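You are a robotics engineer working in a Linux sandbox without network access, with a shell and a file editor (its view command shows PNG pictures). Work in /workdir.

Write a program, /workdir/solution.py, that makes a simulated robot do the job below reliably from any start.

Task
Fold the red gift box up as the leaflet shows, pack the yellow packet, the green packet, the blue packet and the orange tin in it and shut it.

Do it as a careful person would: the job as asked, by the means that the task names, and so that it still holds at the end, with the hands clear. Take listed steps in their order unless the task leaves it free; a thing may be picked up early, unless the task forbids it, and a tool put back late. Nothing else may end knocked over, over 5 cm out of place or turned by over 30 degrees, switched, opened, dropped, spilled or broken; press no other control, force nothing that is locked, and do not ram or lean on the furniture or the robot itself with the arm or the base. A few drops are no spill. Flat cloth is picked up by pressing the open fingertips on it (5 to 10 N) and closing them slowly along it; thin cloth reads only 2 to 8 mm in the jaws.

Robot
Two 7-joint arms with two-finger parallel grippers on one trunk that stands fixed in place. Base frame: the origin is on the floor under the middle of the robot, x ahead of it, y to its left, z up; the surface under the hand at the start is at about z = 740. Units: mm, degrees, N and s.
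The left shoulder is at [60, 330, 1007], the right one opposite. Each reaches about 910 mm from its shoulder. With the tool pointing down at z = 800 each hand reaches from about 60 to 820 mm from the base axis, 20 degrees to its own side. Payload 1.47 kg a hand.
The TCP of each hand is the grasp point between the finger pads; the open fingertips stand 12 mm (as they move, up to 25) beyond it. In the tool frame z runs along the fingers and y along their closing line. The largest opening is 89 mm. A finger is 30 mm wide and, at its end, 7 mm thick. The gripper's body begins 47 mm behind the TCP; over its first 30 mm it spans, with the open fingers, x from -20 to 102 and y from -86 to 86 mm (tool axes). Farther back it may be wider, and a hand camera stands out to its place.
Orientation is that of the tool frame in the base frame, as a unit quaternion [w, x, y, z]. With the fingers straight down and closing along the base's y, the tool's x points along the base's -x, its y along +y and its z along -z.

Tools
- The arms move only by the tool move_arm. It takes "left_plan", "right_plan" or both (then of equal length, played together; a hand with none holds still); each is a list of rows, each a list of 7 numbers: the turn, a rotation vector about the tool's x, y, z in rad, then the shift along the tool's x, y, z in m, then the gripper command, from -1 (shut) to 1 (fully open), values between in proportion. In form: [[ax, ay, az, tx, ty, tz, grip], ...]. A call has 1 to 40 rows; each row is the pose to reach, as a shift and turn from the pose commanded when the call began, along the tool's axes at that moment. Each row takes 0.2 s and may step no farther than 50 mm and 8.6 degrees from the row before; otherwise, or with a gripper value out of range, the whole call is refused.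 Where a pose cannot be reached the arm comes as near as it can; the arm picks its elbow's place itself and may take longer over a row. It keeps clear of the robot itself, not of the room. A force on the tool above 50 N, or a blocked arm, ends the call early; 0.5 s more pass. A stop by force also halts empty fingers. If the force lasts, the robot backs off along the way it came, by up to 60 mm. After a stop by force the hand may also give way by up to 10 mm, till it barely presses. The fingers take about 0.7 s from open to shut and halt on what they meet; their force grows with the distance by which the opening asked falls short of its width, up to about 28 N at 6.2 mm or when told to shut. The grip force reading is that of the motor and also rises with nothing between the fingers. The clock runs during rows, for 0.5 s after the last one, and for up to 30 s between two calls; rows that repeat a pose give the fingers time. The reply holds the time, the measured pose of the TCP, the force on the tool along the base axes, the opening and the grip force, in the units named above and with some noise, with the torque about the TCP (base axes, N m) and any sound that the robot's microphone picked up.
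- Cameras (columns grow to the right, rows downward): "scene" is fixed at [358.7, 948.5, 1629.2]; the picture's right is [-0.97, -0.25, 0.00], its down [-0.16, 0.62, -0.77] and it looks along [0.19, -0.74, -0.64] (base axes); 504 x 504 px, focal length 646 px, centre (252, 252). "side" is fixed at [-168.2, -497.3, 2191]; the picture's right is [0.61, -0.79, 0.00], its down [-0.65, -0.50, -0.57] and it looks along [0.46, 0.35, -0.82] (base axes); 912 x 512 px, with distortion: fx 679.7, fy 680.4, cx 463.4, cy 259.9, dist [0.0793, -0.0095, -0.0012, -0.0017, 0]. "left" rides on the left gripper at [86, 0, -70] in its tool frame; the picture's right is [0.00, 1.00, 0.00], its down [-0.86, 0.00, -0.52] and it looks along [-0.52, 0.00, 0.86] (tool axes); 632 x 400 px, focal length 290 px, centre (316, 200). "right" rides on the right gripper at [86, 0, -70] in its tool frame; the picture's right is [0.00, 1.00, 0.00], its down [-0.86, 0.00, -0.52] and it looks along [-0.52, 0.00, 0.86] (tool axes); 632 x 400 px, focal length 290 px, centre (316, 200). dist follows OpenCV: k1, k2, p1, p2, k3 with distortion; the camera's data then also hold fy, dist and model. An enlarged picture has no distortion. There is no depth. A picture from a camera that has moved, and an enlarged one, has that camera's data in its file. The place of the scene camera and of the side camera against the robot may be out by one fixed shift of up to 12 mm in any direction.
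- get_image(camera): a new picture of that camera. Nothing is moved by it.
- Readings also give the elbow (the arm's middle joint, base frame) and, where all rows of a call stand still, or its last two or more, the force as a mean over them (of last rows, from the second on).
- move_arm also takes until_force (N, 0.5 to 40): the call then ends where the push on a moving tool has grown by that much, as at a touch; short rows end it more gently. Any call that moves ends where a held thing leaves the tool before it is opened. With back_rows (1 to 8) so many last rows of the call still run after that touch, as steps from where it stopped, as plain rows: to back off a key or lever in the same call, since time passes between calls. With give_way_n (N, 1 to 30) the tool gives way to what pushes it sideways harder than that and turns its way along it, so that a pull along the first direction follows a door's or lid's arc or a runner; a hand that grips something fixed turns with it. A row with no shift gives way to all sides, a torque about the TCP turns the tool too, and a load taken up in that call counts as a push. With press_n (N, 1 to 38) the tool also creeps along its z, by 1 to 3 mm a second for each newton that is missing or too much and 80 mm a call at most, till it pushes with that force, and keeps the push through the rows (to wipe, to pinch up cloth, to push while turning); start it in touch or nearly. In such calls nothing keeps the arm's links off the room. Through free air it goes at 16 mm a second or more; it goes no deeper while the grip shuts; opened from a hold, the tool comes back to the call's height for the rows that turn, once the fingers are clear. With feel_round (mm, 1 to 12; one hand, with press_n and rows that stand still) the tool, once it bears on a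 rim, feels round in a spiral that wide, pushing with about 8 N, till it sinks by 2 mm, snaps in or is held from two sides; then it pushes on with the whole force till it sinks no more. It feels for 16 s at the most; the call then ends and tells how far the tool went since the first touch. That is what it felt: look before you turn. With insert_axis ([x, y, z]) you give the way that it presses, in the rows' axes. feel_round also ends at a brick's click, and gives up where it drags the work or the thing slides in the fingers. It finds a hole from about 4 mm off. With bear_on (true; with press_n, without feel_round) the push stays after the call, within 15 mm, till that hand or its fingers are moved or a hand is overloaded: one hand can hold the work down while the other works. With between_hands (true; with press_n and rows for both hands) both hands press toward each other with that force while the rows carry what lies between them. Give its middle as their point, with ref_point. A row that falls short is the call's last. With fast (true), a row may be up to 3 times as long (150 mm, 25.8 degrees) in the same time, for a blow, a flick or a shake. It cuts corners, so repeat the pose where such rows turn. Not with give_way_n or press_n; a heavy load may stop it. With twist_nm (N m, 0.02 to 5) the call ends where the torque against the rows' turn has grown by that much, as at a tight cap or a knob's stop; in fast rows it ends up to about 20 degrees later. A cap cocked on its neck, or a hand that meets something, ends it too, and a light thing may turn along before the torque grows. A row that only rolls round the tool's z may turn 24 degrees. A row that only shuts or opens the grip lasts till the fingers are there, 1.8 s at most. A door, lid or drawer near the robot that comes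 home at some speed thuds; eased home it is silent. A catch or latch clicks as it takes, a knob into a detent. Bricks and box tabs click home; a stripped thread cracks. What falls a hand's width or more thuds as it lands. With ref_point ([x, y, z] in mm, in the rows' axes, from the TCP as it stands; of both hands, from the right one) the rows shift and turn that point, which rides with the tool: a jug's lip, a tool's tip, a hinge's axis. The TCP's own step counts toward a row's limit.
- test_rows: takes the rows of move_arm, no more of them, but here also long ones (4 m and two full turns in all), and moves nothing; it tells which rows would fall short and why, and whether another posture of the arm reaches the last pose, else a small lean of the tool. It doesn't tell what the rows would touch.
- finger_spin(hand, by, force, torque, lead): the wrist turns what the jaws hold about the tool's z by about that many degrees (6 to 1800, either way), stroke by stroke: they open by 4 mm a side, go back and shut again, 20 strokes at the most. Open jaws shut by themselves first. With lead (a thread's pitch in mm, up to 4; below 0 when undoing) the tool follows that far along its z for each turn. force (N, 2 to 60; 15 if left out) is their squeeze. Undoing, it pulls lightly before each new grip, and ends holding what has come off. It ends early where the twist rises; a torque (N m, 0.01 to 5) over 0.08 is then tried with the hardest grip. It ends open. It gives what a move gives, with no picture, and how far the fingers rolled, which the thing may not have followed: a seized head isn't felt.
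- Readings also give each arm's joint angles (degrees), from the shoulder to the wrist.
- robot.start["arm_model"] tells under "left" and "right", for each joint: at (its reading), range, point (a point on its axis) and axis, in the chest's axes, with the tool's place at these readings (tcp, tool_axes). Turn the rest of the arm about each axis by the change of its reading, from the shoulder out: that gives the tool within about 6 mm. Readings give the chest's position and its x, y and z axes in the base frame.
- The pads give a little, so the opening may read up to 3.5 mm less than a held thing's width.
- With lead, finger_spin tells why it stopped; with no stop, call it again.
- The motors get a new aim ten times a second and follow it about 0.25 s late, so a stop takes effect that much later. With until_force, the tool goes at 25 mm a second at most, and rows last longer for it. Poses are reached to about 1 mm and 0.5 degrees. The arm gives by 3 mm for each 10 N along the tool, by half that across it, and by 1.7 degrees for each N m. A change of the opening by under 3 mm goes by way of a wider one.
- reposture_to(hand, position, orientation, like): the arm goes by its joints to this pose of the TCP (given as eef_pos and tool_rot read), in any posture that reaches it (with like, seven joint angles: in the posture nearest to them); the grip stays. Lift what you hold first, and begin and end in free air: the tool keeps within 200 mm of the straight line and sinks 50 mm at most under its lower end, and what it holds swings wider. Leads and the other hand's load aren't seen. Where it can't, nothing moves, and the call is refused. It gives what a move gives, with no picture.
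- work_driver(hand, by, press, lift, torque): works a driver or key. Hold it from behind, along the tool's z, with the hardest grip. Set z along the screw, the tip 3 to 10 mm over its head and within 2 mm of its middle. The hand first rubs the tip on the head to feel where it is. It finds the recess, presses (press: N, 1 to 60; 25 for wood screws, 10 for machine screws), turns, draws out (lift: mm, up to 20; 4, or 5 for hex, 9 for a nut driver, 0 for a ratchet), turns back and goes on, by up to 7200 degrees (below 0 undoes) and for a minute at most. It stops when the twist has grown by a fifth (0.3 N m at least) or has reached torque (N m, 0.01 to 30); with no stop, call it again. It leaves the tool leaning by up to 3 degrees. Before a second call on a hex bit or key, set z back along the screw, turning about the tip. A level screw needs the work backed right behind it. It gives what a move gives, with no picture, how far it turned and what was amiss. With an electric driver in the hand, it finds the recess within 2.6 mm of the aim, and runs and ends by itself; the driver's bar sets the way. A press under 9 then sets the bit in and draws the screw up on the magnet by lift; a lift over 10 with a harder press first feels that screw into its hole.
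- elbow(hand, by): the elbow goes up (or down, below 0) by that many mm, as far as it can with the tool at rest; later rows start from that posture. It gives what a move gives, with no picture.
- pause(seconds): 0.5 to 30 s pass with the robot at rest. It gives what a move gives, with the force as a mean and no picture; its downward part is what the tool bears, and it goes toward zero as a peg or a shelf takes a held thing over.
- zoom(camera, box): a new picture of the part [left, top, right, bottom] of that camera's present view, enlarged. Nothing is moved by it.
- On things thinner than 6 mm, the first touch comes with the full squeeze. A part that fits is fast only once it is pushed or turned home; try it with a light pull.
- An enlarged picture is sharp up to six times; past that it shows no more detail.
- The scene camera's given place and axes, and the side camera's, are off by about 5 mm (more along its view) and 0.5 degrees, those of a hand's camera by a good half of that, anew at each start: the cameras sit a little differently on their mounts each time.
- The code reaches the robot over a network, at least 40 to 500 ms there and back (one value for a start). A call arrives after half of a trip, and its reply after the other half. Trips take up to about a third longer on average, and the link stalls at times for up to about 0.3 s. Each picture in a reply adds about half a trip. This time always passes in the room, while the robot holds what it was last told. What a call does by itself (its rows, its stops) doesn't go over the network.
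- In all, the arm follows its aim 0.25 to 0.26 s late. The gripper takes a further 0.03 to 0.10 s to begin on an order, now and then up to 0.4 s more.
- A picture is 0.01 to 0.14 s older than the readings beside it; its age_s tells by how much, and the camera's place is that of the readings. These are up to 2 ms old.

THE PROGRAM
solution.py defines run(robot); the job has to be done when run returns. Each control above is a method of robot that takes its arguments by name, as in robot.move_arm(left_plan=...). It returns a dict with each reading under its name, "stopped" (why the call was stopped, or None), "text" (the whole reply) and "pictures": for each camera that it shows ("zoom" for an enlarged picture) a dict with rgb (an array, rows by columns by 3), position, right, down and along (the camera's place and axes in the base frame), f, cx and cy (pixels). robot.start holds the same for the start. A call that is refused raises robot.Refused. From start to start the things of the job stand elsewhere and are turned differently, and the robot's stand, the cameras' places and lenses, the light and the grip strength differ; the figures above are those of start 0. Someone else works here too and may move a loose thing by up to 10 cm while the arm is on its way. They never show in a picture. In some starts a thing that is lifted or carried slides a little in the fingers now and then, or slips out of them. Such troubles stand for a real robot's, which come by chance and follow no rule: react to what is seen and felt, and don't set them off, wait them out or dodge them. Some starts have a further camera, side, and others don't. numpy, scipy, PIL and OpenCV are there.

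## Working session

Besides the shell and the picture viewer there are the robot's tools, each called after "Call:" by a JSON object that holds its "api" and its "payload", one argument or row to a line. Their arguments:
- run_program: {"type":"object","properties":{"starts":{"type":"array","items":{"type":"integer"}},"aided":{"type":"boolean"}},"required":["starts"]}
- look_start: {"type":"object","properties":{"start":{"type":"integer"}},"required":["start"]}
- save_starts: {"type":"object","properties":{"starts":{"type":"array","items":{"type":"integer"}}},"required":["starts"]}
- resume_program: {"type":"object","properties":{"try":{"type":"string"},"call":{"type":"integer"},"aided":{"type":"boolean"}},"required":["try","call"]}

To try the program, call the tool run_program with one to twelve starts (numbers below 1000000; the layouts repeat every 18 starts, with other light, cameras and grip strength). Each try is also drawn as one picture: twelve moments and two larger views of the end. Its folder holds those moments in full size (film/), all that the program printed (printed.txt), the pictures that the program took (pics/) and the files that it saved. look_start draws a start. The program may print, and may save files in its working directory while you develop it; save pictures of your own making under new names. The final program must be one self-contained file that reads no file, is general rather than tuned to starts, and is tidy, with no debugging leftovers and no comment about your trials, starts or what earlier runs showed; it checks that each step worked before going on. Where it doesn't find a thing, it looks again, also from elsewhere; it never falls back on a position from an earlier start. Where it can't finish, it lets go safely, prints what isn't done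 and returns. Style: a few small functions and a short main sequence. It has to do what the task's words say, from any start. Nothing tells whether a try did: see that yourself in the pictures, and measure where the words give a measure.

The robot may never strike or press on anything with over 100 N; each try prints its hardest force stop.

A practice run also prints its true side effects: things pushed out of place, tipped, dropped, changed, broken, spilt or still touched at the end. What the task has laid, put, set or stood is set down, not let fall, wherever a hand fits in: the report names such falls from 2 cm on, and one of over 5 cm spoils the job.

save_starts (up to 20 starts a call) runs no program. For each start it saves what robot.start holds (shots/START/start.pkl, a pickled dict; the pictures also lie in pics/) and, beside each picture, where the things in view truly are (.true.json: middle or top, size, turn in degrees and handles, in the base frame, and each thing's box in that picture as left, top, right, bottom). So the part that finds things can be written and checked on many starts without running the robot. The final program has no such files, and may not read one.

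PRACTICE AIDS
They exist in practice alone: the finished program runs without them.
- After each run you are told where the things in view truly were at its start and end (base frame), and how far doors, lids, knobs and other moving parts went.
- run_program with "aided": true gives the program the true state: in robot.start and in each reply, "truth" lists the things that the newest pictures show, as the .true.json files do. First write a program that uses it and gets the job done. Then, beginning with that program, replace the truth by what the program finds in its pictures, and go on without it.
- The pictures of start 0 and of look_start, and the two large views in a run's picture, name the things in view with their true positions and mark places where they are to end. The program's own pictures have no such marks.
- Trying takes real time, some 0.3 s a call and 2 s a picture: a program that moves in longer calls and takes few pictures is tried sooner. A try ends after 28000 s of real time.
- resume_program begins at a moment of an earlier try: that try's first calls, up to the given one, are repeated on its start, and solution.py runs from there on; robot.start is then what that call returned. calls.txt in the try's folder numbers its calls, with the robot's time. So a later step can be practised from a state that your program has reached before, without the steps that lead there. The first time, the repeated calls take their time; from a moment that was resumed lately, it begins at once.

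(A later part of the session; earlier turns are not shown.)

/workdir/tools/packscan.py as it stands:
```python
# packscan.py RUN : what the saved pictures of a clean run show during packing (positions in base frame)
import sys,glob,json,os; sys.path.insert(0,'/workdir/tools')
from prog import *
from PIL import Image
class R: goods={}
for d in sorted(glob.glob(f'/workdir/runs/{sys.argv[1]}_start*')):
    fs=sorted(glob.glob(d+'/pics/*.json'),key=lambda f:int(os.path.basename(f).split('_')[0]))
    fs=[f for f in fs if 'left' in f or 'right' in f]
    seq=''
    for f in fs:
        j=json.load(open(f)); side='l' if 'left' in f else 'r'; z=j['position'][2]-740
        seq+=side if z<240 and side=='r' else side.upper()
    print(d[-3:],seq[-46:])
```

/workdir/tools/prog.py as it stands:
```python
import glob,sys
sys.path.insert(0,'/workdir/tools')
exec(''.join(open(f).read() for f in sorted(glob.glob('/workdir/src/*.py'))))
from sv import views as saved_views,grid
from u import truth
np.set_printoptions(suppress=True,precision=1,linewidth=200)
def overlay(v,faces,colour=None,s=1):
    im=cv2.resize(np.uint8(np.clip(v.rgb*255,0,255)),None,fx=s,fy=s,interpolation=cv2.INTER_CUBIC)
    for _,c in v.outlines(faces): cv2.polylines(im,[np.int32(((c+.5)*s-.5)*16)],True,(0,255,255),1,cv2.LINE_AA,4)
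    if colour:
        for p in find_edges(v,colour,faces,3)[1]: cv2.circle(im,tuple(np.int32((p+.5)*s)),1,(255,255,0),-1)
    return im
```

Call:
{"api": "run_program", "payload": {
  "starts": [117,120,121,122,123,124,1009,2001,3016,40001,500015,777779]
}}

```text
start 117: the program ran to its end; ended at 990 s after 401 calls; force stops 0; side effects: none; picture: runs/078_start117/film.png
truly, at the start (base frame, mm): red gift box middle [457.0, 96.0, 741.0], turned -97.0 degrees; yellow packet middle [352.0, -134.0, 749.0], turned -133.0 degrees; red gift box inside top [459.0, 96.0, 743.0], turned -97.0 degrees; green packet middle [609.0, -176.0, 749.0], turned 86.0 degrees; blue packet middle [520.0, -131.0, 749.0], turned 2.0 degrees; orange tin middle [696.0, -180.0, 749.0], turned -11.0 degrees; herb basket middle [469.0, -275.0, 767.0], turned 90.0 degrees; spreader disc middle [364.0, -280.0, 748.0], turned 90.0 degrees; red tea plaque middle [334.0, -390.0, 766.0], turned -90.0 degrees; red gift box left side middle [473.0, 221.0, 741.0], turned to 0.0 degrees (shut 90.0, open 0.0); red gift box left front ear middle [379.0, 233.0, 741.0], turned to -0.0 degrees (shut 90.0, open 0.0); riser stem middle [584.0, -285.0, 822.0], turned 90.0 degrees; red gift box front wall middle [364.0, 108.0, 741.0], turned to -0.0 degrees (shut 90.0, open 0.0); red gift box wall top middle [336.0, 111.0, 741.0], turned to -0.0 degrees (shut 90.0, open 0.0); red gift box inner wall middle [309.0, 115.0, 741.0], turned to -0.0 degrees (shut 90.0, open 0.0); red gift box left back ear middle [565.0, 209.0, 741.0], turned to 0.0 degrees (shut 90.0, open 0.0)
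truly, at the end (base frame, mm): red gift box middle [426.0, 115.0, 741.0], turned -89.0 degrees; yellow packet middle [464.0, 113.0, 752.0], turned 91.0 degrees; red gift box inside top [428.0, 115.0, 743.0], turned -89.0 degrees; green packet middle [427.0, 178.0, 752.0], turned -180.0 degrees; blue packet middle [429.0, 48.0, 752.0], turned 3.0 degrees; orange tin middle [409.0, 112.0, 752.0], turned 63.0 degrees; red gift box left lid wing middle [428.0, 211.0, 772.0], turned to 92.3 degrees (shut 90.0, open 0.0); red gift box right lid wing middle [432.0, 19.0, 772.0], turned to 93.0 degrees (shut 90.0, open 0.0); red gift box left side middle [424.0, 216.0, 766.0], turned to 89.5 degrees (shut 90.0, open 0.0); red gift box right side middle [428.0, 13.0, 766.0], turned to 89.5 degrees (shut 90.0, open 0.0); red gift box left back ear middle [491.0, 190.0, 766.0], turned to 89.4 degrees (shut 90.0, open 0.0); red gift box left front ear middle [359.0, 186.0, 766.0], turned to 89.6 degrees (shut 90.0, open 0.0); red gift box right front ear middle [362.0, 41.0, 766.0], turned to 89.6 degrees (shut 90.0, open 0.0); red gift box right back ear middle [494.0, 42.0, 766.0], turned to 89.4 degrees (shut 90.0, open 0.0); red gift box lid middle [433.0, 115.0, 791.0], turned to 92.5 degrees (shut 90.0, open 0.0); red gift box wall top middle [360.0, 113.0, 790.0], turned to 90.7 degrees (shut 90.0, open 0.0)
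truly, parts that move: red gift box left side turns from 90 (shut) to 0 (open) degrees: 0 at the start, 0 to 136 on the way, 89.5 at the end; red gift box left front ear turns from 90 (shut) to 0 (open) degrees: -0 at the start, -3 to 149.2 on the way, 89.6 at the end; red gift box front wall turns from 90 (shut) to 0 (open) degrees: -0 at the start, -0.1 to 90.6 on the way, 89.4 at the end; red gift box wall top turns from 90 (shut) to 0 (open) degrees: -0 at the start, -0.1 to 98.4 on the way, 90.7 at the end; red gift box inner wall turns from 90 (shut) to 0 (open) degrees: -0 at the start, -0 to 109.5 on the way, 88.4 at the end; red gift box left back ear turns from 90 (shut) to 0 (open) degrees: 0 at the start, -3 to 150.4 on the way, 89.4 at the end; red gift box right side turns from 90 (shut) to 0 (open) degrees: 0 at the start, 0 to 135.6 on the way, 89.5 at the end; red gift box right front ear turns from 90 (shut) to 0 (open) degrees: -0 at the start, -2.4 to 147.6 on the way, 89.6 at the end

start 120: the program ran to its end; ended at 1006 s after 412 calls; force stops 0; side effects: none; picture: runs/078_start120/film.png
truly, at the start (base frame, mm): red gift box middle [552.0, 278.0, 741.0], turned -93.0 degrees; yellow packet middle [378.0, 16.0, 749.0], turned -47.0 degrees; red gift box inside top [554.0, 278.0, 743.0], turned -93.0 degrees; green packet middle [478.0, -47.0, 749.0], turned -175.0 degrees; blue packet middle [538.0, 67.0, 749.0], turned -162.0 degrees; orange tin middle [618.0, -42.0, 749.0], turned 82.0 degrees; herb basket middle [519.0, -125.0, 767.0], turned 90.0 degrees; spreader disc middle [414.0, -130.0, 748.0], turned 90.0 degrees; red tea plaque middle [384.0, -240.0, 766.0], turned -90.0 degrees; riser stem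 middle [634.0, -135.0, 822.0], turned 90.0 degrees; red gift box wall top middle [431.0, 285.0, 741.0], turned to -0.0 degrees (shut 90.0, open 0.0); red gift box inner wall middle [403.0, 287.0, 741.0], turned to -0.0 degrees (shut 90.0, open 0.0); red gift box front wall middle [459.0, 283.0, 741.0], turned to -0.0 degrees (shut 90.0, open 0.0); brass gourd urn middle [536.0, -331.0, 814.0], turned -90.0 degrees; red gift box right front ear middle [450.0, 158.0, 741.0], turned to -0.0 degrees (shut 90.0, open 0.0); red gift box left front ear middle [465.0, 409.0, 741.0], turned to -0.0 degrees (shut 90.0, open 0.0)
truly, at the end (base frame, mm): red gift box middle [419.0, 242.0, 741.0], turned -88.0 degrees; yellow packet middle [459.0, 243.0, 752.0], turned -88.0 degrees; red gift box inside top [421.0, 242.0, 743.0], turned -88.0 degrees; green packet middle [419.0, 304.0, 752.0], turned 2.0 degrees; blue packet middle [423.0, 180.0, 752.0], turned -177.0 degrees; orange tin middle [402.0, 241.0, 752.0], turned -9.0 degrees; red gift box left lid wing middle [421.0, 339.0, 772.0], turned to 92.4 degrees (shut 90.0, open 0.0); red gift box right lid wing middle [426.0, 147.0, 772.0], turned to 93.8 degrees (shut 90.0, open 0.0); red gift box left side middle [416.0, 344.0, 766.0], turned to 89.5 degrees (shut 90.0, open 0.0); red gift box right side middle [422.0, 141.0, 766.0], turned to 89.5 degrees (shut 90.0, open 0.0); red gift box left back ear middle [483.0, 318.0, 766.0], turned to 89.4 degrees (shut 90.0, open 0.0); red gift box left front ear middle [351.0, 313.0, 766.0], turned to 89.6 degrees (shut 90.0, open 0.0); red gift box right front ear middle [355.0, 168.0, 766.0], turned to 89.6 degrees (shut 90.0, open 0.0); red gift box right back ear middle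 [487.0, 170.0, 766.0], turned to 89.4 degrees (shut 90.0, open 0.0); red gift box lid middle [426.0, 242.0, 791.0], turned to 92.4 degrees (shut 90.0, open 0.0); red gift box wall top middle [353.0, 240.0, 790.0], turned to 91.0 degrees (shut 90.0, open 0.0)
truly, parts that move: red gift box wall top turns from 90 (shut) to 0 (open) degrees: -0 at the start, -0.1 to 98.4 on the way, 91 at the end; red gift box inner wall turns from 90 (shut) to 0 (open) degrees: -0 at the start, -0 to 108.7 on the way, 88.2 at the end; red gift box front wall turns from 90 (shut) to 0 (open) degrees: -0 at the start, -0.1 to 90.6 on the way, 89.4 at the end; red gift box right front ear turns from 90 (shut) to 0 (open) degrees: -0 at the start, -1.4 to 147.1 on the way, 89.6 at the end; red gift box left front ear turns from 90 (shut) to 0 (open) degrees: -0 at the start, -3.2 to 146.8 on the way, 89.6 at the end; red gift box right side turns from 90 (shut) to 0 (open) degrees: 0 at the start, 0 to 135 on the way, 89.5 at the end; red gift box back wall turns from 90 (shut) to 0 (open) degrees: -0 at the start, -1.7 to 71.2 on the way, 11.8 at the end; red gift box right back ear turns from 90 (shut) to 0 (open) degrees: 0 at the start, -1.4 to 150.3 on the way, 89.4 at the end

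start 121: the program ran to its end; ended at 835 s after 390 calls; force stops 0; side effects: none; picture: runs/078_start121/film.png
truly, at the start (base frame, mm): red gift box middle [504.0, 23.0, 741.0], turned -87.0 degrees; yellow packet middle [275.0, -39.0, 749.0], turned 57.0 degrees; red gift box inside top [505.0, 23.0, 743.0], turned -87.0 degrees; green packet middle [358.0, -213.0, 749.0], turned -103.0 degrees; blue packet middle [491.0, -222.0, 749.0], turned -48.0 degrees; orange tin middle [655.0, -215.0, 749.0], turned -65.0 degrees; riser stem middle [534.0, -335.0, 822.0], turned 90.0 degrees; herb basket middle [419.0, -325.0, 767.0], turned 90.0 degrees; gourd urn leaflet middle [733.0, -525.0, 873.0], turned -90.0 degrees; brass gourd urn middle [436.0, -531.0, 814.0], turned -90.0 degrees; red gift box wall top middle [382.0, 18.0, 741.0], turned to -0.0 degrees (shut 90.0, open 0.0); red gift box front wall middle [410.0, 19.0, 741.0], turned to -0.0 degrees (shut 90.0, open 0.0); red gift box inner wall middle [355.0, 16.0, 741.0], turned to -0.0 degrees (shut 90.0, open 0.0); red gift box left front ear middle [403.0, 145.0, 741.0], turned to -0.0 degrees (shut 90.0, open 0.0); red gift box right front ear middle [414.0, -107.0, 741.0], turned to -0.0 degrees (shut 90.0, open 0.0); red gift box left side middle [498.0, 149.0, 741.0], turned to 0.0 degrees (shut 90.0, open 0.0)
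truly, at the end (base frame, mm): red gift box middle [412.0, 99.0, 741.0], turned -89.0 degrees; yellow packet middle [447.0, 99.0, 752.0], turned -89.0 degrees; red gift box inside top [413.0, 99.0, 743.0], turned -89.0 degrees; blue packet middle [414.0, 33.0, 752.0], turned 1.0 degrees; orange tin middle [391.0, 101.0, 752.0], turned 146.0 degrees; red gift box left lid wing middle [414.0, 196.0, 772.0], turned to 90.5 degrees (shut 90.0, open 0.0); red gift box right lid wing middle [417.0, 3.0, 772.0], turned to 93.9 degrees (shut 90.0, open 0.0); red gift box left side middle [410.0, 201.0, 766.0], turned to 89.5 degrees (shut 90.0, open 0.0); red gift box right side middle [413.0, -3.0, 766.0], turned to 89.5 degrees (shut 90.0, open 0.0); red gift box left front ear middle [345.0, 170.0, 766.0], turned to 89.6 degrees (shut 90.0, open 0.0); red gift box left back ear middle [476.0, 174.0, 766.0], turned to 89.4 degrees (shut 90.0, open 0.0); red gift box right front ear middle [347.0, 25.0, 766.0], turned to 89.6 degrees (shut 90.0, open 0.0); red gift box right back ear middle [479.0, 26.0, 766.0], turned to 89.4 degrees (shut 90.0, open 0.0); red gift box lid middle [419.0, 99.0, 790.0], turned to 92.7 degrees (shut 90.0, open 0.0); red gift box wall top middle [346.0, 98.0, 790.0], turned to 90.8 degrees (shut 90.0, open 0.0); red gift box lid flap middle [354.0, 98.0, 770.0], turned to 87.0 degrees (shut 90.0, open 0.0)
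truly, parts that move: red gift box wall top turns from 90 (shut) to 0 (open) degrees: -0 at the start, -0.1 to 97.2 on the way, 90.8 at the end; red gift box front wall turns from 90 (shut) to 0 (open) degrees: -0 at the start, -0.2 to 90.6 on the way, 89.4 at the end; red gift box inner wall turns from 90 (shut) to 0 (open) degrees: -0 at the start, -0 to 109.2 on the way, 88.4 at the end; red gift box left front ear turns from 90 (shut) to 0 (open) degrees: -0 at the start, -1.7 to 147 on the way, 89.6 at the end; red gift box right front ear turns from 90 (shut) to 0 (open) degrees: -0 at the start, -2.6 to 146.4 on the way, 89.6 at the end; red gift box left side turns from 90 (shut) to 0 (open) degrees: 0 at the start, 0 to 135.2 on the way, 89.5 at the end; red gift box right back ear turns from 90 (shut) to 0 (open) degrees: 0 at the start, -2.6 to 148.8 on the way, 89.4 at the end; red gift box right side turns from 90 (shut) to 0 (open) degrees: 0 at the start, 0 to 135.7 on the way, 89.5 at the end

start 122: the program ran to its end; ended at 956 s after 423 calls; force stops 0; side effects: none; picture: runs/078_start122/film.png
truly, at the start (base frame, mm): red gift box middle [549.0, 96.0, 741.0], turned 52.0 degrees; yellow packet middle [672.0, -139.0, 749.0], turned 165.0 degrees; red gift box inside top [548.0, 97.0, 743.0], turned 52.0 degrees; green packet middle [343.0, -189.0, 749.0], turned 71.0 degrees; blue packet middle [662.0, -255.0, 749.0], turned 103.0 degrees; orange tin middle [450.0, -116.0, 749.0], turned 90.0 degrees; red gift box back wall middle [475.0, 154.0, 741.0], turned to -0.0 degrees (shut 90.0, open 0.0); red gift box left back ear middle [398.0, 55.0, 741.0], turned to 0.0 degrees (shut 90.0, open 0.0); red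 gift box lid middle [406.0, 209.0, 741.0], turned to -0.0 degrees (shut 90.0, open 0.0); red gift box left lid wing middle [332.0, 120.0, 741.0], turned to 0.0 degrees (shut 90.0, open 0.0); red gift box left side middle [471.0, -3.0, 741.0], turned to 0.0 degrees (shut 90.0, open 0.0); red gift box right back ear middle [554.0, 252.0, 741.0], turned to 0.0 degrees (shut 90.0, open 0.0); red gift box lid flap middle [340.0, 261.0, 741.0], turned to 0.0 degrees (shut 90.0, open 0.0); red gift box right lid wing middle [475.0, 301.0, 741.0], turned to 0.0 degrees (shut 90.0, open 0.0); red gift box right side middle [627.0, 195.0, 741.0], turned to 0.0 degrees (shut 90.0, open 0.0); red gift box front wall middle [622.0, 38.0, 741.0], turned to -0.0 degrees (shut 90.0, open 0.0)
truly, at the end (base frame, mm): red gift box middle [417.0, 99.0, 741.0], turned -89.0 degrees; yellow packet middle [453.0, 100.0, 752.0], turned -89.0 degrees; red gift box inside top [419.0, 99.0, 743.0], turned -89.0 degrees; green packet middle [418.0, 160.0, 752.0], turned -179.0 degrees; blue packet middle [421.0, 35.0, 752.0], turned -179.0 degrees; orange tin middle [397.0, 98.0, 752.0], turned 175.0 degrees; red gift box left lid wing middle [420.0, 196.0, 772.0], turned to 90.6 degrees (shut 90.0, open 0.0); red gift box right lid wing middle [423.0, 3.0, 772.0], turned to 93.2 degrees (shut 90.0, open 0.0); red gift box left side middle [415.0, 201.0, 766.0], turned to 89.5 degrees (shut 90.0, open 0.0); red gift box right side middle [419.0, -3.0, 766.0], turned to 89.5 degrees (shut 90.0, open 0.0); red gift box left back ear middle [482.0, 174.0, 766.0], turned to 89.4 degrees (shut 90.0, open 0.0); red gift box left front ear middle [350.0, 170.0, 766.0], turned to 89.6 degrees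 (shut 90.0, open 0.0); red gift box right front ear middle [353.0, 25.0, 766.0], turned to 89.6 degrees (shut 90.0, open 0.0); red gift box right back ear middle [485.0, 26.0, 766.0], turned to 89.4 degrees (shut 90.0, open 0.0); red gift box lid middle [424.0, 99.0, 791.0], turned to 92.5 degrees (shut 90.0, open 0.0); red gift box wall top middle [351.0, 98.0, 791.0], turned to 89.3 degrees (shut 90.0, open 0.0)
truly, parts that move: red gift box back wall turns from 90 (shut) to 0 (open) degrees: -0 at the start, -1.6 to 71.6 on the way, 13.4 at the end; red gift box left back ear turns from 90 (shut) to 0 (open) degrees: 0 at the start, -1.2 to 153.4 on the way, 89.4 at the end; red gift box lid turns from 90 (shut) to 0 (open) degrees: -0 at the start, -0.5 to 93 on the way, 92.5 at the end; red gift box left lid wing turns from 90 (shut) to 0 (open) degrees: 0 at the start, -0.1 to 155.4 on the way, 90.6 at the end; red gift box left side turns from 90 (shut) to 0 (open) degrees: 0 at the start, 0 to 134.9 on the way, 89.5 at the end; red gift box right back ear turns from 90 (shut) to 0 (open) degrees: 0 at the start, -1.9 to 151.1 on the way, 89.4 at the end; red gift box lid flap turns from 90 (shut) to 0 (open) degrees: 0 at the start, 0 to 135.3 on the way, 87.1 at the end; red gift box right lid wing turns from 90 (shut) to 0 (open) degrees: 0 at the start, -0.1 to 159.7 on the way, 93.2 at the end

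start 123: the program ran to its end; ended at 910 s after 408 calls; force stops 0; side effects: none; picture: runs/078_start123/film.png
truly, at the start (base frame, mm): red gift box middle [374.0, 152.0, 741.0], turned 9.0 degrees; yellow packet middle [258.0, -106.0, 749.0], turned 111.0 degrees; red gift box inside top [374.0, 154.0, 743.0], turned 9.0 degrees; green packet middle [453.0, -87.0, 749.0], turned 20.0 degrees; blue packet middle [640.0, -69.0, 749.0], turned -168.0 degrees; orange tin middle [365.0, -129.0, 749.0], turned -161.0 degrees; red gift box right side middle [499.0, 173.0, 741.0], turned to 0.0 degrees (shut 90.0, open 0.0); red gift box front wall middle [389.0, 60.0, 741.0], turned to -0.0 degrees (shut 90.0, open 0.0); red gift box right front ear middle [514.0, 79.0, 741.0], turned to -0.0 degrees (shut 90.0, open 0.0); red gift box back wall middle [359.0, 245.0, 741.0], turned to -0.0 degrees (shut 90.0, open 0.0); red gift box right back ear middle [483.0, 265.0, 741.0], turned to 0.0 degrees (shut 90.0, open 0.0); herb basket middle [419.0, -275.0, 767.0], turned 90.0 degrees; riser stem middle [534.0, -285.0, 822.0], turned 90.0 degrees; red gift box wall top middle [394.0, 32.0, 741.0], turned to -0.0 degrees (shut 90.0, open 0.0); red gift box inner wall middle [398.0, 5.0, 741.0], turned to -0.0 degrees (shut 90.0, open 0.0); red gift box left side middle [250.0, 132.0, 741.0], turned to 0.0 degrees (shut 90.0, open 0.0)
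truly, at the end (base frame, mm): red gift box middle [415.0, 123.0, 741.0], turned -90.0 degrees; yellow packet middle [450.0, 122.0, 752.0], turned 90.0 degrees; red gift box inside top [416.0, 123.0, 743.0], turned -90.0 degrees; green packet middle [416.0, 187.0, 752.0], turned 1.0 degrees; blue packet middle [416.0, 56.0, 752.0], turned 0.0 degrees; orange tin middle [396.0, 123.0, 752.0], turned -7.0 degrees; red gift box left lid wing middle [419.0, 219.0, 772.0], turned to 91.5 degrees (shut 90.0, open 0.0); red gift box right lid wing middle [418.0, 26.0, 772.0], turned to 90.5 degrees (shut 90.0, open 0.0); red gift box left side middle [415.0, 224.0, 766.0], turned to 89.5 degrees (shut 90.0, open 0.0); red gift box right side middle [414.0, 21.0, 766.0], turned to 89.5 degrees (shut 90.0, open 0.0); red gift box left front ear middle [349.0, 195.0, 766.0], turned to 89.6 degrees (shut 90.0, open 0.0); red gift box left back ear middle [481.0, 197.0, 766.0], turned to 89.4 degrees (shut 90.0, open 0.0); red gift box right front ear middle [348.0, 50.0, 766.0], turned to 89.6 degrees (shut 90.0, open 0.0); red gift box right back ear middle [480.0, 48.0, 766.0], turned to 89.4 degrees (shut 90.0, open 0.0); red gift box lid middle [422.0, 123.0, 791.0], turned to 92.4 degrees (shut 90.0, open 0.0); red gift box wall top middle [349.0, 123.0, 790.0], turned to 91.1 degrees (shut 90.0, open 0.0)
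truly, parts that move: red gift box right side turns from 90 (shut) to 0 (open) degrees: 0 at the start, 0 to 134.4 on the way, 89.5 at the end; red gift box front wall turns from 90 (shut) to 0 (open) degrees: -0 at the start, -0.2 to 90.6 on the way, 89.4 at the end; red gift box right front ear turns from 90 (shut) to 0 (open) degrees: -0 at the start, -0.5 to 146.8 on the way, 89.6 at the end; red gift box back wall turns from 90 (shut) to 0 (open) degrees: -0 at the start, -1.6 to 70.8 on the way, 12.8 at the end; red gift box right back ear turns from 90 (shut) to 0 (open) degrees: 0 at the start, -0.4 to 152.7 on the way, 89.4 at the end; red gift box wall top turns from 90 (shut) to 0 (open) degrees: -0 at the start, -0.1 to 97.3 on the way, 91.1 at the end; red gift box inner wall turns from 90 (shut) to 0 (open) degrees: -0 at the start, -0 to 109.3 on the way, 88.1 at the end; red gift box left side turns from 90 (shut) to 0 (open) degrees: 0 at the start, 0 to 135.2 on the way, 89.5 at the end

start 124: the program ran to its end; ended at 894 s after 391 calls; force stops 0; side effects: none; picture: runs/078_start124/film.png
truly, at the start (base frame, mm): red gift box middle [533.0, 165.0, 741.0], turned -111.0 degrees; yellow packet middle [359.0, -57.0, 749.0], turned 11.0 degrees; red gift box inside top [535.0, 164.0, 743.0], turned -111.0 degrees; green packet middle [448.0, -94.0, 749.0], turned -107.0 degrees; blue packet middle [461.0, -11.0, 749.0], turned -4.0 degrees; orange tin middle [531.0, -103.0, 749.0], turned 101.0 degrees; riser stem middle [584.0, -185.0, 822.0], turned 90.0 degrees; herb basket middle [469.0, -175.0, 767.0], turned 90.0 degrees; red gift box left side middle [579.0, 282.0, 741.0], turned to 0.0 degrees (shut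 90.0, open 0.0); spreader disc middle [364.0, -180.0, 748.0], turned 90.0 degrees; red gift box left back ear middle [665.0, 249.0, 741.0], turned to 0.0 degrees (shut 90.0, open 0.0); red gift box left front ear middle [490.0, 316.0, 741.0], turned to -0.0 degrees (shut 90.0, open 0.0); red gift box right back ear middle [575.0, 14.0, 741.0], turned to 0.0 degrees (shut 90.0, open 0.0); brown dosing spoon middle [684.0, 433.0, 774.0], turned 0.0 degrees; brass gourd urn middle [486.0, -381.0, 814.0], turned -90.0 degrees; red tea plaque middle [334.0, -290.0, 766.0], turned -90.0 degrees
truly, at the end (base frame, mm): red gift box middle [410.0, 167.0, 741.0], turned -90.0 degrees; yellow packet middle [447.0, 166.0, 752.0], turned -90.0 degrees; red gift box inside top [412.0, 167.0, 743.0], turned -90.0 degrees; green packet middle [411.0, 231.0, 752.0], turned 0.0 degrees; blue packet middle [412.0, 104.0, 752.0], turned 0.0 degrees; orange tin middle [389.0, 167.0, 752.0], turned 60.0 degrees; red gift box left lid wing middle [414.0, 264.0, 772.0], turned to 90.9 degrees (shut 90.0, open 0.0); red gift box right lid wing middle [414.0, 71.0, 772.0], turned to 94.0 degrees (shut 90.0, open 0.0); red gift box left side middle [410.0, 269.0, 766.0], turned to 89.5 degrees (shut 90.0, open 0.0); red gift box right side middle [410.0, 65.0, 766.0], turned to 89.5 degrees (shut 90.0, open 0.0); red gift box left back ear middle [476.0, 241.0, 766.0], turned to 89.4 degrees (shut 90.0, open 0.0); red gift box left front ear middle [344.0, 240.0, 766.0], turned to 89.6 degrees (shut 90.0, open 0.0); red gift box right front ear middle [344.0, 95.0, 766.0], turned to 89.6 degrees (shut 90.0, open 0.0); red gift box right back ear middle [476.0, 93.0, 766.0], turned to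 89.4 degrees (shut 90.0, open 0.0); red gift box lid middle [417.0, 167.0, 791.0], turned to 92.4 degrees (shut 90.0, open 0.0); red gift box wall top middle [344.0, 167.0, 791.0], turned to 89.4 degrees (shut 90.0, open 0.0)
truly, parts that move: red gift box left side turns from 90 (shut) to 0 (open) degrees: 0 at the start, -0.1 to 135.6 on the way, 89.5 at the end; red gift box left back ear turns from 90 (shut) to 0 (open) degrees: 0 at the start, -2.4 to 153 on the way, 89.4 at the end; red gift box left front ear turns from 90 (shut) to 0 (open) degrees: -0 at the start, -2.5 to 148.1 on the way, 89.6 at the end; red gift box right back ear turns from 90 (shut) to 0 (open) degrees: 0 at the start, -2.9 to 149.8 on the way, 89.4 at the end; red gift box right side turns from 90 (shut) to 0 (open) degrees: 0 at the start, 0 to 135.9 on the way, 89.5 at the end; red gift box right lid wing turns from 90 (shut) to 0 (open) degrees: 0 at the start, 0 to 160.9 on the way, 94 at the end; red gift box inner wall turns from 90 (shut) to 0 (open) degrees: -0 at the start, -0 to 122.6 on the way, 89.7 at the end; red gift box wall top turns from 90 (shut) to 0 (open) degrees: -0 at the start, -0.1 to 92.8 on the way, 89.4 at the end

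start 1009: the program ran to its end; ended at 1009 s after 498 calls; force stops 0; side effects: none; picture: runs/078_start1009/film.png
truly, at the start (base frame, mm): red gift box middle [545.0, 239.0, 741.0], turned -79.0 degrees; yellow packet middle [440.0, 5.0, 749.0], turned -23.0 degrees; red gift box inside top [547.0, 239.0, 743.0], turned -79.0 degrees; green packet middle [526.0, 14.0, 749.0], turned -80.0 degrees; blue packet middle [667.0, -24.0, 749.0], turned -27.0 degrees; orange tin middle [799.0, 19.0, 749.0], turned -82.0 degrees; spreader disc middle [464.0, -130.0, 748.0], turned 90.0 degrees; herb basket middle [569.0, -125.0, 767.0], turned 90.0 degrees; red tea plaque middle [434.0, -240.0, 766.0], turned -90.0 degrees; red gift box right front ear middle [477.0, 96.0, 741.0], turned to -0.0 degrees (shut 90.0, open 0.0); riser stem middle [684.0, -135.0, 822.0], turned 90.0 degrees; red gift box right side middle [570.0, 115.0, 741.0], turned to 0.0 degrees (shut 90.0, open 0.0); red gift box inner wall middle [399.0, 209.0, 741.0], turned to -0.0 degrees (shut 90.0, open 0.0); red gift box wall top middle [426.0, 215.0, 741.0], turned to -0.0 degrees (shut 90.0, open 0.0); red gift box front wall middle [453.0, 220.0, 741.0], turned to -0.0 degrees (shut 90.0, open 0.0); red gift box left front ear middle [428.0, 343.0, 741.0], turned to -0.0 degrees (shut 90.0, open 0.0)
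truly, at the end (base frame, mm): red gift box middle [415.0, 231.0, 741.0], turned -91.0 degrees; yellow packet middle [440.0, 225.0, 752.0], turned 97.0 degrees; red gift box inside top [416.0, 231.0, 743.0], turned -91.0 degrees; green packet middle [409.0, 293.0, 752.0], turned -3.0 degrees; blue packet middle [413.0, 165.0, 752.0], turned 2.0 degrees; orange tin middle [383.0, 227.0, 752.0], turned -162.0 degrees; red gift box right side middle [412.0, 129.0, 766.0], turned to 89.4 degrees (shut 90.0, open 0.0); red gift box left side middle [417.0, 332.0, 766.0], turned to 89.4 degrees (shut 90.0, open 0.0); red gift box right back ear middle [479.0, 155.0, 766.0], turned to 89.7 degrees (shut 90.0, open 0.0); red gift box left front ear middle [350.0, 304.0, 766.0], turned to 89.6 degrees (shut 90.0, open 0.0); red gift box right front ear middle [347.0, 159.0, 766.0], turned to 89.6 degrees (shut 90.0, open 0.0); red gift box left back ear middle [483.0, 304.0, 766.0], turned to 87.6 degrees (shut 90.0, open 0.0); red gift box wall top middle [349.0, 232.0, 790.0], turned to 91.3 degrees (shut 90.0, open 0.0); red gift box right lid wing middle [591.0, 131.0, 783.0], turned to 92.6 degrees (shut 90.0, open 0.0); red gift box inner wall middle [352.0, 232.0, 766.0], turned to 87.8 degrees (shut 90.0, open 0.0); red gift box front wall middle [345.0, 232.0, 766.0], turned to 89.4 degrees (shut 90.0, open 0.0)
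truly, parts that move: red gift box right front ear turns from 90 (shut) to 0 (open) degrees: -0 at the start, -2.7 to 146.9 on the way, 89.6 at the end; red gift box right side turns from 90 (shut) to 0 (open) degrees: 0 at the start, 0 to 135.8 on the way, 89.4 at the end; red gift box inner wall turns from 90 (shut) to 0 (open) degrees: -0 at the start, -0 to 110.1 on the way, 87.8 at the end; red gift box wall top turns from 90 (shut) to 0 (open) degrees: -0 at the start, -0 to 97.9 on the way, 91.3 at the end; red gift box front wall turns from 90 (shut) to 0 (open) degrees: -0 at the start, -0.1 to 90.6 on the way, 89.4 at the end; red gift box left front ear turns from 90 (shut) to 0 (open) degrees: -0 at the start, -2.7 to 146.6 on the way, 89.6 at the end; red gift box left side turns from 90 (shut) to 0 (open) degrees: 0 at the start, 0 to 135.7 on the way, 89.4 at the end; red gift box back wall turns from 90 (shut) to 0 (open) degrees: -0 at the start, -1.6 to 68.2 on the way, 7.9 at the end
Stopped: the green packet is not in the box. Not done: pack the goods, shut the box.

start 2001: the program ran to its end; ended at 959 s after 406 calls; force stops 0; side effects: none; picture: runs/078_start2001/film.png
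truly, at the start (base frame, mm): red gift box middle [555.0, 78.0, 741.0], turned -87.0 degrees; yellow packet middle [477.0, -179.0, 749.0], turned 141.0 degrees; red gift box inside top [556.0, 79.0, 743.0], turned -87.0 degrees; green packet middle [658.0, -131.0, 749.0], turned -136.0 degrees; blue packet middle [372.0, -101.0, 749.0], turned -69.0 degrees; orange tin middle [794.0, -156.0, 749.0], turned 172.0 degrees; herb basket middle [519.0, -275.0, 767.0], turned 90.0 degrees; red gift box front wall middle [461.0, 73.0, 741.0], turned to -0.0 degrees (shut 90.0, open 0.0); red gift box wall top middle [433.0, 72.0, 741.0], turned to -0.0 degrees (shut 90.0, open 0.0); spreader disc middle [414.0, -280.0, 748.0], turned 90.0 degrees; red gift box inner wall middle [406.0, 71.0, 741.0], turned to -0.0 degrees (shut 90.0, open 0.0); riser stem middle [634.0, -285.0, 822.0], turned 90.0 degrees; red gift box left front ear middle [453.0, 199.0, 741.0], turned to -0.0 degrees (shut 90.0, open 0.0); red tea plaque middle [384.0, -390.0, 766.0], turned -90.0 degrees; red gift box right front ear middle [466.0, -52.0, 741.0], turned to -0.0 degrees (shut 90.0, open 0.0); red gift box left side middle [548.0, 204.0, 741.0], turned to 0.0 degrees (shut 90.0, open 0.0)
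truly, at the end (base frame, mm): red gift box middle [412.0, 110.0, 741.0], turned -88.0 degrees; yellow packet middle [450.0, 107.0, 752.0], turned -88.0 degrees; green packet middle [411.0, 171.0, 752.0], turned -178.0 degrees; blue packet middle [414.0, 45.0, 752.0], turned 2.0 degrees; orange tin middle [395.0, 108.0, 752.0], turned -4.0 degrees; red gift box left lid wing middle [413.0, 207.0, 772.0], turned to 90.5 degrees (shut 90.0, open 0.0); red gift box right lid wing middle [419.0, 14.0, 772.0], turned to 92.8 degrees (shut 90.0, open 0.0); red gift box left side middle [409.0, 211.0, 766.0], turned to 89.5 degrees (shut 90.0, open 0.0); red gift box right side middle [415.0, 8.0, 766.0], turned to 89.5 degrees (shut 90.0, open 0.0); red gift box left back ear middle [476.0, 186.0, 766.0], turned to 89.4 degrees (shut 90.0, open 0.0); red gift box left front ear middle [344.0, 180.0, 766.0], turned to 89.6 degrees (shut 90.0, open 0.0); red gift box right front ear middle [348.0, 35.0, 766.0], turned to 89.6 degrees (shut 90.0, open 0.0); red gift box right back ear middle [480.0, 37.0, 766.0], turned to 89.4 degrees (shut 90.0, open 0.0); red gift box lid middle [419.0, 110.0, 790.0], turned to 92.7 degrees (shut 90.0, open 0.0); red gift box wall top middle [346.0, 108.0, 790.0], turned to 91.1 degrees (shut 90.0, open 0.0); red gift box lid flap middle [354.0, 108.0, 770.0], turned to 87.0 degrees (shut 90.0, open 0.0)
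truly, parts that move: red gift box front wall turns from 90 (shut) to 0 (open) degrees: -0 at the start, -0.1 to 90.6 on the way, 89.4 at the end; red gift box wall top turns from 90 (shut) to 0 (open) degrees: -0 at the start, -0.1 to 97.6 on the way, 91.1 at the end; red gift box inner wall turns from 90 (shut) to 0 (open) degrees: -0 at the start, -0 to 109.3 on the way, 88 at the end; red gift box left front ear turns from 90 (shut) to 0 (open) degrees: -0 at the start, -2 to 145.9 on the way, 89.6 at the end; red gift box right front ear turns from 90 (shut) to 0 (open) degrees: -0 at the start, -3 to 147.2 on the way, 89.6 at the end; red gift box left side turns from 90 (shut) to 0 (open) degrees: 0 at the start, 0 to 135.4 on the way, 89.5 at the end; red gift box right side turns from 90 (shut) to 0 (open) degrees: 0 at the start, 0 to 135.9 on the way, 89.5 at the end; red gift box left back ear turns from 90 (shut) to 0 (open) degrees: 0 at the start, -2 to 152.6 on the way, 89.4 at the end

start 3016: the program ran to its end; ended at 888 s after 404 calls; force stops 0; side effects: none; picture: runs/078_start3016/film.png
truly, at the start (base frame, mm): red gift box middle [512.0, 142.0, 741.0], turned -69.0 degrees; yellow packet middle [373.0, -112.0, 749.0], turned -93.0 degrees; red gift box inside top [513.0, 142.0, 743.0], turned -69.0 degrees; green packet middle [457.0, -109.0, 749.0], turned -110.0 degrees; blue packet middle [558.0, -121.0, 749.0], turned 125.0 degrees; orange tin middle [770.0, -76.0, 749.0], turned -127.0 degrees; herb basket middle [469.0, -225.0, 767.0], turned 90.0 degrees; red gift box front wall middle [424.0, 108.0, 741.0], turned to -0.0 degrees (shut 90.0, open 0.0); red gift box wall top middle [398.0, 98.0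, 741.0], turned to -0.0 degrees (shut 90.0, open 0.0); red gift box inner wall middle [373.0, 88.0, 741.0], turned to -0.0 degrees (shut 90.0, open 0.0); red gift box left front ear middle [378.0, 225.0, 741.0], turned to -0.0 degrees (shut 90.0, open 0.0); spreader disc middle [364.0, -230.0, 748.0], turned 90.0 degrees; red gift box left side middle [467.0, 260.0, 741.0], turned to 0.0 degrees (shut 90.0, open 0.0); riser stem middle [584.0, -235.0, 822.0], turned 90.0 degrees; red tea plaque middle [334.0, -340.0, 766.0], turned -90.0 degrees; red gift box right front ear middle [468.0, -10.0, 741.0], turned to -0.0 degrees (shut 90.0, open 0.0)
truly, at the end (base frame, mm): red gift box middle [410.0, 143.0, 741.0], turned -89.0 degrees; yellow packet middle [449.0, 142.0, 752.0], turned 91.0 degrees; red gift box inside top [412.0, 143.0, 743.0], turned -89.0 degrees; green packet middle [411.0, 202.0, 752.0], turned -179.0 degrees; blue packet middle [413.0, 82.0, 752.0], turned -180.0 degrees; orange tin middle [393.0, 140.0, 752.0], turned 15.0 degrees; red gift box left lid wing middle [413.0, 238.0, 772.0], turned to 94.3 degrees (shut 90.0, open 0.0); red gift box right lid wing middle [416.0, 47.0, 772.0], turned to 95.3 degrees (shut 90.0, open 0.0); red gift box left side middle [408.0, 244.0, 766.0], turned to 89.5 degrees (shut 90.0, open 0.0); red gift box right side middle [412.0, 41.0, 766.0], turned to 89.5 degrees (shut 90.0, open 0.0); red gift box left back ear middle [475.0, 218.0, 766.0], turned to 89.4 degrees (shut 90.0, open 0.0); red gift box left front ear middle [343.0, 214.0, 766.0], turned to 89.6 degrees (shut 90.0, open 0.0); red gift box right front ear middle [346.0, 69.0, 766.0], turned to 89.6 degrees (shut 90.0, open 0.0); red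 gift box right back ear middle [477.0, 70.0, 766.0], turned to 89.4 degrees (shut 90.0, open 0.0); red gift box lid middle [417.0, 143.0, 790.0], turned to 92.9 degrees (shut 90.0, open 0.0); red gift box wall top middle [344.0, 141.0, 791.0], turned to 89.4 degrees (shut 90.0, open 0.0)
truly, parts that move: red gift box front wall turns from 90 (shut) to 0 (open) degrees: -0 at the start, -0.2 to 90.8 on the way, 89.4 at the end; red gift box wall top turns from 90 (shut) to 0 (open) degrees: -0 at the start, -0.1 to 92.8 on the way, 89.4 at the end; red gift box inner wall turns from 90 (shut) to 0 (open) degrees: -0 at the start, -0 to 123 on the way, 89.8 at the end; red gift box left front ear turns from 90 (shut) to 0 (open) degrees: -0 at the start, -0.8 to 148.5 on the way, 89.6 at the end; red gift box left side turns from 90 (shut) to 0 (open) degrees: 0 at the start, 0 to 134.6 on the way, 89.5 at the end; red gift box right front ear turns from 90 (shut) to 0 (open) degrees: -0 at the start, -1.6 to 149.3 on the way, 89.6 at the end; red gift box left back ear turns from 90 (shut) to 0 (open) degrees: 0 at the start, -0.7 to 150.1 on the way, 89.4 at the end; red gift box left lid wing turns from 90 (shut) to 0 (open) degrees: 0 at the start, -0.1 to 161.7 on the way, 94.3 at the end

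start 40001: the program ran to its end; ended at 843 s after 405 calls; force stops 0; side effects: none; picture: runs/078_start40001/film.png
truly, at the start (base frame, mm): red gift box middle [522.0, 22.0, 741.0], turned -71.0 degrees; yellow packet middle [602.0, -251.0, 749.0], turned -153.0 degrees; red gift box inside top [524.0, 22.0, 743.0], turned -71.0 degrees; green packet middle [444.0, -214.0, 749.0], turned 119.0 degrees; blue packet middle [797.0, -242.0, 749.0], turned 29.0 degrees; orange tin middle [741.0, -157.0, 749.0], turned 169.0 degrees; red gift box left side middle [482.0, 141.0, 741.0], turned to 0.0 degrees (shut 90.0, open 0.0); red gift box left front ear middle [392.0, 111.0, 741.0], turned to -0.0 degrees (shut 90.0, open 0.0); red gift box front wall middle [433.0, -8.0, 741.0], turned to -0.0 degrees (shut 90.0, open 0.0); red gift box wall top middle [407.0, -17.0, 741.0], turned to -0.0 degrees (shut 90.0, open 0.0); red gift box inner wall middle [381.0, -26.0, 741.0], turned to -0.0 degrees (shut 90.0, open 0.0); red gift box left back ear middle [570.0, 171.0, 741.0], turned to 0.0 degrees (shut 90.0, open 0.0); red gift box back wall middle [611.0, 52.0, 741.0], turned to -0.0 degrees (shut 90.0, open 0.0); spreader disc middle [414.0, -330.0, 748.0], turned 90.0 degrees; herb basket middle [519.0, -325.0, 767.0], turned 90.0 degrees; red gift box right front ear middle [473.0, -128.0, 741.0], turned to -0.0 degrees (shut 90.0, open 0.0)
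truly, at the end (base frame, mm): red gift box middle [407.0, 104.0, 741.0], turned -89.0 degrees; yellow packet middle [443.0, 110.0, 752.0], turned 87.0 degrees; red gift box inside top [409.0, 104.0, 743.0], turned -89.0 degrees; green packet middle [406.0, 170.0, 752.0], turned -179.0 degrees; blue packet middle [406.0, 41.0, 752.0], turned 1.0 degrees; orange tin middle [385.0, 105.0, 752.0], turned 29.0 degrees; red gift box left lid wing middle [411.0, 201.0, 772.0], turned to 90.0 degrees (shut 90.0, open 0.0); red gift box right lid wing middle [412.0, 6.0, 772.0], turned to 89.1 degrees (shut 90.0, open 0.0); red gift box left side middle [406.0, 205.0, 766.0], turned to 89.5 degrees (shut 90.0, open 0.0); red gift box right side middle [408.0, 2.0, 766.0], turned to 89.5 degrees (shut 90.0, open 0.0); red gift box left back ear middle [473.0, 179.0, 766.0], turned to 89.4 degrees (shut 90.0, open 0.0); red gift box left front ear middle [341.0, 176.0, 766.0], turned to 89.6 degrees (shut 90.0, open 0.0); red gift box right front ear middle [342.0, 31.0, 766.0], turned to 89.6 degrees (shut 90.0, open 0.0); red gift box right back ear middle [474.0, 30.0, 766.0], turned to 89.4 degrees (shut 90.0, open 0.0); red gift box lid middle [414.0, 104.0, 790.0], turned to 92.6 degrees (shut 90.0, open 0.0); red gift box wall top middle [341.0, 103.0, 791.0], turned to 88.9 degrees (shut 90.0, open 0.0)
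truly, parts that move: red gift box left side turns from 90 (shut) to 0 (open) degrees: 0 at the start, 0 to 134.9 on the way, 89.5 at the end; red gift box left front ear turns from 90 (shut) to 0 (open) degrees: -0 at the start, -1.3 to 146.3 on the way, 89.6 at the end; red gift box front wall turns from 90 (shut) to 0 (open) degrees: -0 at the start, -0.1 to 90.7 on the way, 89.4 at the end; red gift box wall top turns from 90 (shut) to 0 (open) degrees: -0 at the start, -0.1 to 92.3 on the way, 88.9 at the end; red gift box inner wall turns from 90 (shut) to 0 (open) degrees: -0 at the start, -0 to 121.9 on the way, 90.3 at the end; red gift box left back ear turns from 90 (shut) to 0 (open) degrees: 0 at the start, -1.2 to 154.7 on the way, 89.4 at the end; red gift box back wall turns from 90 (shut) to 0 (open) degrees: -0 at the start, -1.5 to 69.8 on the way, 13.5 at the end; red gift box right front ear turns from 90 (shut) to 0 (open) degrees: -0 at the start, -1.8 to 146.2 on the way, 89.6 at the end

start 500015: the program ran to its end; ended at 773 s after 383 calls; force stops 0; side effects: none; picture: runs/078_start500015/film.png
truly, at the start (base frame, mm): red gift box middle [473.0, 168.0, 741.0], turned -91.0 degrees; yellow packet middle [389.0, -37.0, 749.0], turned -171.0 degrees; red gift box inside top [474.0, 168.0, 743.0], turned -91.0 degrees; green packet middle [493.0, -89.0, 749.0], turned 149.0 degrees; blue packet middle [750.0, -68.0, 749.0], turned -174.0 degrees; orange tin middle [603.0, -146.0, 749.0], turned -67.0 degrees; herb basket middle [469.0, -225.0, 767.0], turned 90.0 degrees; spreader disc middle [364.0, -230.0, 748.0], turned 90.0 degrees; riser stem middle [584.0, -235.0, 822.0], turned 90.0 degrees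; red gift box front wall middle [379.0, 169.0, 741.0], turned to -0.0 degrees (shut 90.0, open 0.0); red gift box wall top middle [351.0, 170.0, 741.0], turned to -0.0 degrees (shut 90.0, open 0.0); red gift box inner wall middle [324.0, 170.0, 741.0], turned to -0.0 degrees (shut 90.0, open 0.0); red gift box right side middle [471.0, 41.0, 741.0], turned to 0.0 degrees (shut 90.0, open 0.0); red gift box left side middle [475.0, 294.0, 741.0], turned to 0.0 degrees (shut 90.0, open 0.0); red gift box back wall middle [566.0, 166.0, 741.0], turned to -0.0 degrees (shut 90.0, open 0.0); red gift box right front ear middle [376.0, 43.0, 741.0], turned to -0.0 degrees (shut 90.0, open 0.0)
truly, at the end (base frame, mm): red gift box middle [408.0, 127.0, 741.0], turned -91.0 degrees; yellow packet middle [446.0, 134.0, 752.0], turned 86.0 degrees; red gift box inside top [409.0, 127.0, 743.0], turned -91.0 degrees; green packet middle [409.0, 193.0, 752.0], turned 180.0 degrees; blue packet middle [406.0, 64.0, 752.0], turned -180.0 degrees; orange tin middle [388.0, 128.0, 752.0], turned 36.0 degrees; red gift box left lid wing middle [413.0, 224.0, 772.0], turned to 90.7 degrees (shut 90.0, open 0.0); red gift box right lid wing middle [411.0, 31.0, 772.0], turned to 93.6 degrees (shut 90.0, open 0.0); red gift box left side middle [409.0, 229.0, 766.0], turned to 89.6 degrees (shut 90.0, open 0.0); red gift box right side middle [407.0, 26.0, 766.0], turned to 89.6 degrees (shut 90.0, open 0.0); red gift box left front ear middle [343.0, 200.0, 766.0], turned to 89.6 degrees (shut 90.0, open 0.0); red gift box left back ear middle [474.0, 201.0, 766.0], turned to 89.4 degrees (shut 90.0, open 0.0); red gift box right front ear middle [341.0, 56.0, 766.0], turned to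 89.6 degrees (shut 90.0, open 0.0); red gift box right back ear middle [473.0, 52.0, 766.0], turned to 89.4 degrees (shut 90.0, open 0.0); red gift box lid middle [415.0, 127.0, 790.0], turned to 92.6 degrees (shut 90.0, open 0.0); red gift box wall top middle [342.0, 128.0, 791.0], turned to 88.9 degrees (shut 90.0, open 0.0)
truly, parts that move: red gift box front wall turns from 90 (shut) to 0 (open) degrees: -0 at the start, -0.2 to 90.8 on the way, 89.4 at the end; red gift box wall top turns from 90 (shut) to 0 (open) degrees: -0 at the start, -0 to 92.6 on the way, 88.9 at the end; red gift box inner wall turns from 90 (shut) to 0 (open) degrees: -0 at the start, -0 to 123.6 on the way, 90.3 at the end; red gift box right side turns from 90 (shut) to 0 (open) degrees: 0 at the start, 0 to 135.2 on the way, 89.6 at the end; red gift box left side turns from 90 (shut) to 0 (open) degrees: 0 at the start, 0 to 136.4 on the way, 89.6 at the end; red gift box back wall turns from 90 (shut) to 0 (open) degrees: -0 at the start, -1.5 to 70.5 on the way, 12.7 at the end; red gift box right front ear turns from 90 (shut) to 0 (open) degrees: -0 at the start, -1.7 to 146.2 on the way, 89.6 at the end; red gift box left front ear turns from 90 (shut) to 0 (open) degrees: -0 at the start, -3.9 to 147.8 on the way, 89.6 at the end

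start 777779: the program ran to its end; ended at 893 s after 444 calls; force stops 0; side effects: gift on the floor; picture: runs/078_start777779/film.png
truly, at the start (base frame, mm): red gift box middle [489.0, 142.0, 741.0], turned 28.0 degrees; yellow packet middle [603.0, -162.0, 749.0], turned -1.0 degrees; red gift box inside top [489.0, 143.0, 743.0], turned 28.0 degrees; green packet middle [494.0, -134.0, 749.0], turned -122.0 degrees; blue packet middle [739.0, -23.0, 749.0], turned 71.0 degrees; orange tin middle [700.0, -130.0, 749.0], turned 161.0 degrees; red gift box back wall middle [445.0, 224.0, 741.0], turned to -0.0 degrees (shut 90.0, open 0.0); red gift box left side middle [378.0, 82.0, 741.0], turned to 0.0 degrees (shut 90.0, open 0.0); red gift box left back ear middle [334.0, 164.0, 741.0], turned to 0.0 degrees (shut 90.0, open 0.0); red gift box front wall middle [534.0, 59.0, 741.0], turned to -0.0 degrees (shut 90.0, open 0.0); red gift box left front ear middle [423.0, -1.0, 741.0], turned to -0.0 degrees (shut 90.0, open 0.0); red gift box wall top middle [547.0, 35.0, 741.0], turned to -0.0 degrees (shut 90.0, open 0.0); red gift box lid middle [403.0, 302.0, 741.0], turned to -0.0 degrees (shut 90.0, open 0.0); red gift box right side middle [601.0, 202.0, 741.0], turned to 0.0 degrees (shut 90.0, open 0.0); red gift box left lid wing middle [300.0, 250.0, 741.0], turned to 0.0 degrees (shut 90.0, open 0.0); red gift box inner wall middle [560.0, 11.0, 741.0], turned to -0.0 degrees (shut 90.0, open 0.0)
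truly, at the end (base frame, mm): red gift box middle [342.0, 144.0, 1.0], turned -91.0 degrees; yellow packet middle [307.0, 165.0, 12.0], turned 87.0 degrees; red gift box inside top [344.0, 144.0, 3.0], turned -91.0 degrees; green packet middle [324.0, 221.0, 12.0], turned 177.0 degrees; blue packet middle [331.0, 100.0, 12.0], turned -132.0 degrees; orange tin middle [700.0, -130.0, 749.0], turned 161.0 degrees; spreader disc middle [414.0, -280.0, 748.0], turned 90.0 degrees
truly, parts that move: red gift box back wall turns from 90 (shut) to 0 (open) degrees: -0 at the start, -1.6 to 71.1 on the way, 10.9 at the end; red gift box left side turns from 90 (shut) to 0 (open) degrees: 0 at the start, 0 to 135.7 on the way, 89.4 at the end; red gift box left back ear turns from 90 (shut) to 0 (open) degrees: 0 at the start, -2.6 to 148.9 on the way, 85.7 at the end; red gift box front wall turns from 90 (shut) to 0 (open) degrees: -0 at the start, -0.1 to 90.6 on the way, 89.4 at the end; red gift box left front ear turns from 90 (shut) to 0 (open) degrees: -0 at the start, -2.6 to 148.1 on the way, 89.6 at the end; red gift box wall top turns from 90 (shut) to 0 (open) degrees: -0 at the start, -0 to 98.4 on the way, 91.3 at the end; red gift box lid turns from 90 (shut) to 0 (open) degrees: -0 at the start, -0.5 to 30.5 on the way, 11.2 at the end; red gift box right side turns from 90 (shut) to 0 (open) degrees: 0 at the start, 0 to 134.9 on the way, 89.8 at the end
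Stopped: the blue packet cannot be found. Not done: pack the goods, shut the box.
```

```bash
cd /workdir; cat runs/078_start*/printed.txt; python tools/packscan.py 078
```

```text
Stopped: the green packet is not in the box. Not done: pack the goods, shut the box.
Stopped: the blue packet cannot be found. Not done: pack the goods, shut the box.
009 LRLLRLLLRLRrLRrRrRrRrLRrLRrRRrLLRrLRrLLRrrrrrR
117 RRLRRLRLLRRLRLLRLRLLRLLLRLRrLRrrLRrLRrRrLRLRLR
120 RRLRLLRRLRLLRLRLLRLLLRLRrLRrLRrLRrrrrRRrLRLRLR
121 RLLRRLRRLRLLRRLRLLRLRLLRLLLRLRrLRrLRrLRrLRLRLR
122 LRRLRRLRLLRRLRLLRLRLLRLLLRLRrrrLRrLRrLRrLRLRLR
123 RLLRRLRRLRLLRRLRLLRLRLLRLLLRLRrLRrLRrLRrLRLRLR
124 RLLRRLRRLRLLRRLRLLRLRLLRLLLRLRrLRrLRrLRrLRLRLR
001 RRLRRLRLLRRLRLLRLRLLRLLLRLRrRRrLRrLRrLRrLRLRLR
016 LRRLRRLRLLRRLRLLRLRLLRLLLRLRrRrLRrLRrLRrLRLRLR
001 LRRLRRLRLLRRLRLLRLRLLRLLLRLRrLRrLRRRrLRrLRLRLR
015 LLRRLRRLRLLRRLRLLRLRLLRLLLRLRrLRrLRrrLRrLRLRLR
779 RLLRRLRLLRLRLLRLLLRLRrLRrLRrrrrLLRRRRrLLRRRRRR
```

```bash
cd /workdir; cat > /tmp/m.py <<'E'
import sys,glob,os,cv2,numpy as np
d=sys.argv[1]; lo,hi=int(sys.argv[2]),int(sys.argv[3])
fs=sorted([f for f in glob.glob(d+'/pics/*.png') if ('left' in f or 'right' in f)],key=lambda f:int(os.path.basename(f).split('_')[0]))
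fs=fs[lo:hi if hi else None]
ims=[]
for f in fs:
    im=cv2.resize(cv2.imread(f),(395,250),interpolation=cv2.INTER_AREA); cv2.putText(im,os.path.basename(f)[:-4],(4,16),0,.55,(0,255,255),2); ims.append(im)
while len(ims)%4: ims.append(ims[0]*0)
cv2.imwrite('/workdir/pics/m.png',np.vstack([np.hstack(ims[i:i+4]) for i in range(0,len(ims),4)]))
E
cp /tmp/m.py tools/montage.py; python tools/montage.py runs/078_start777779 -23 -7
```

```text
(no output)
```

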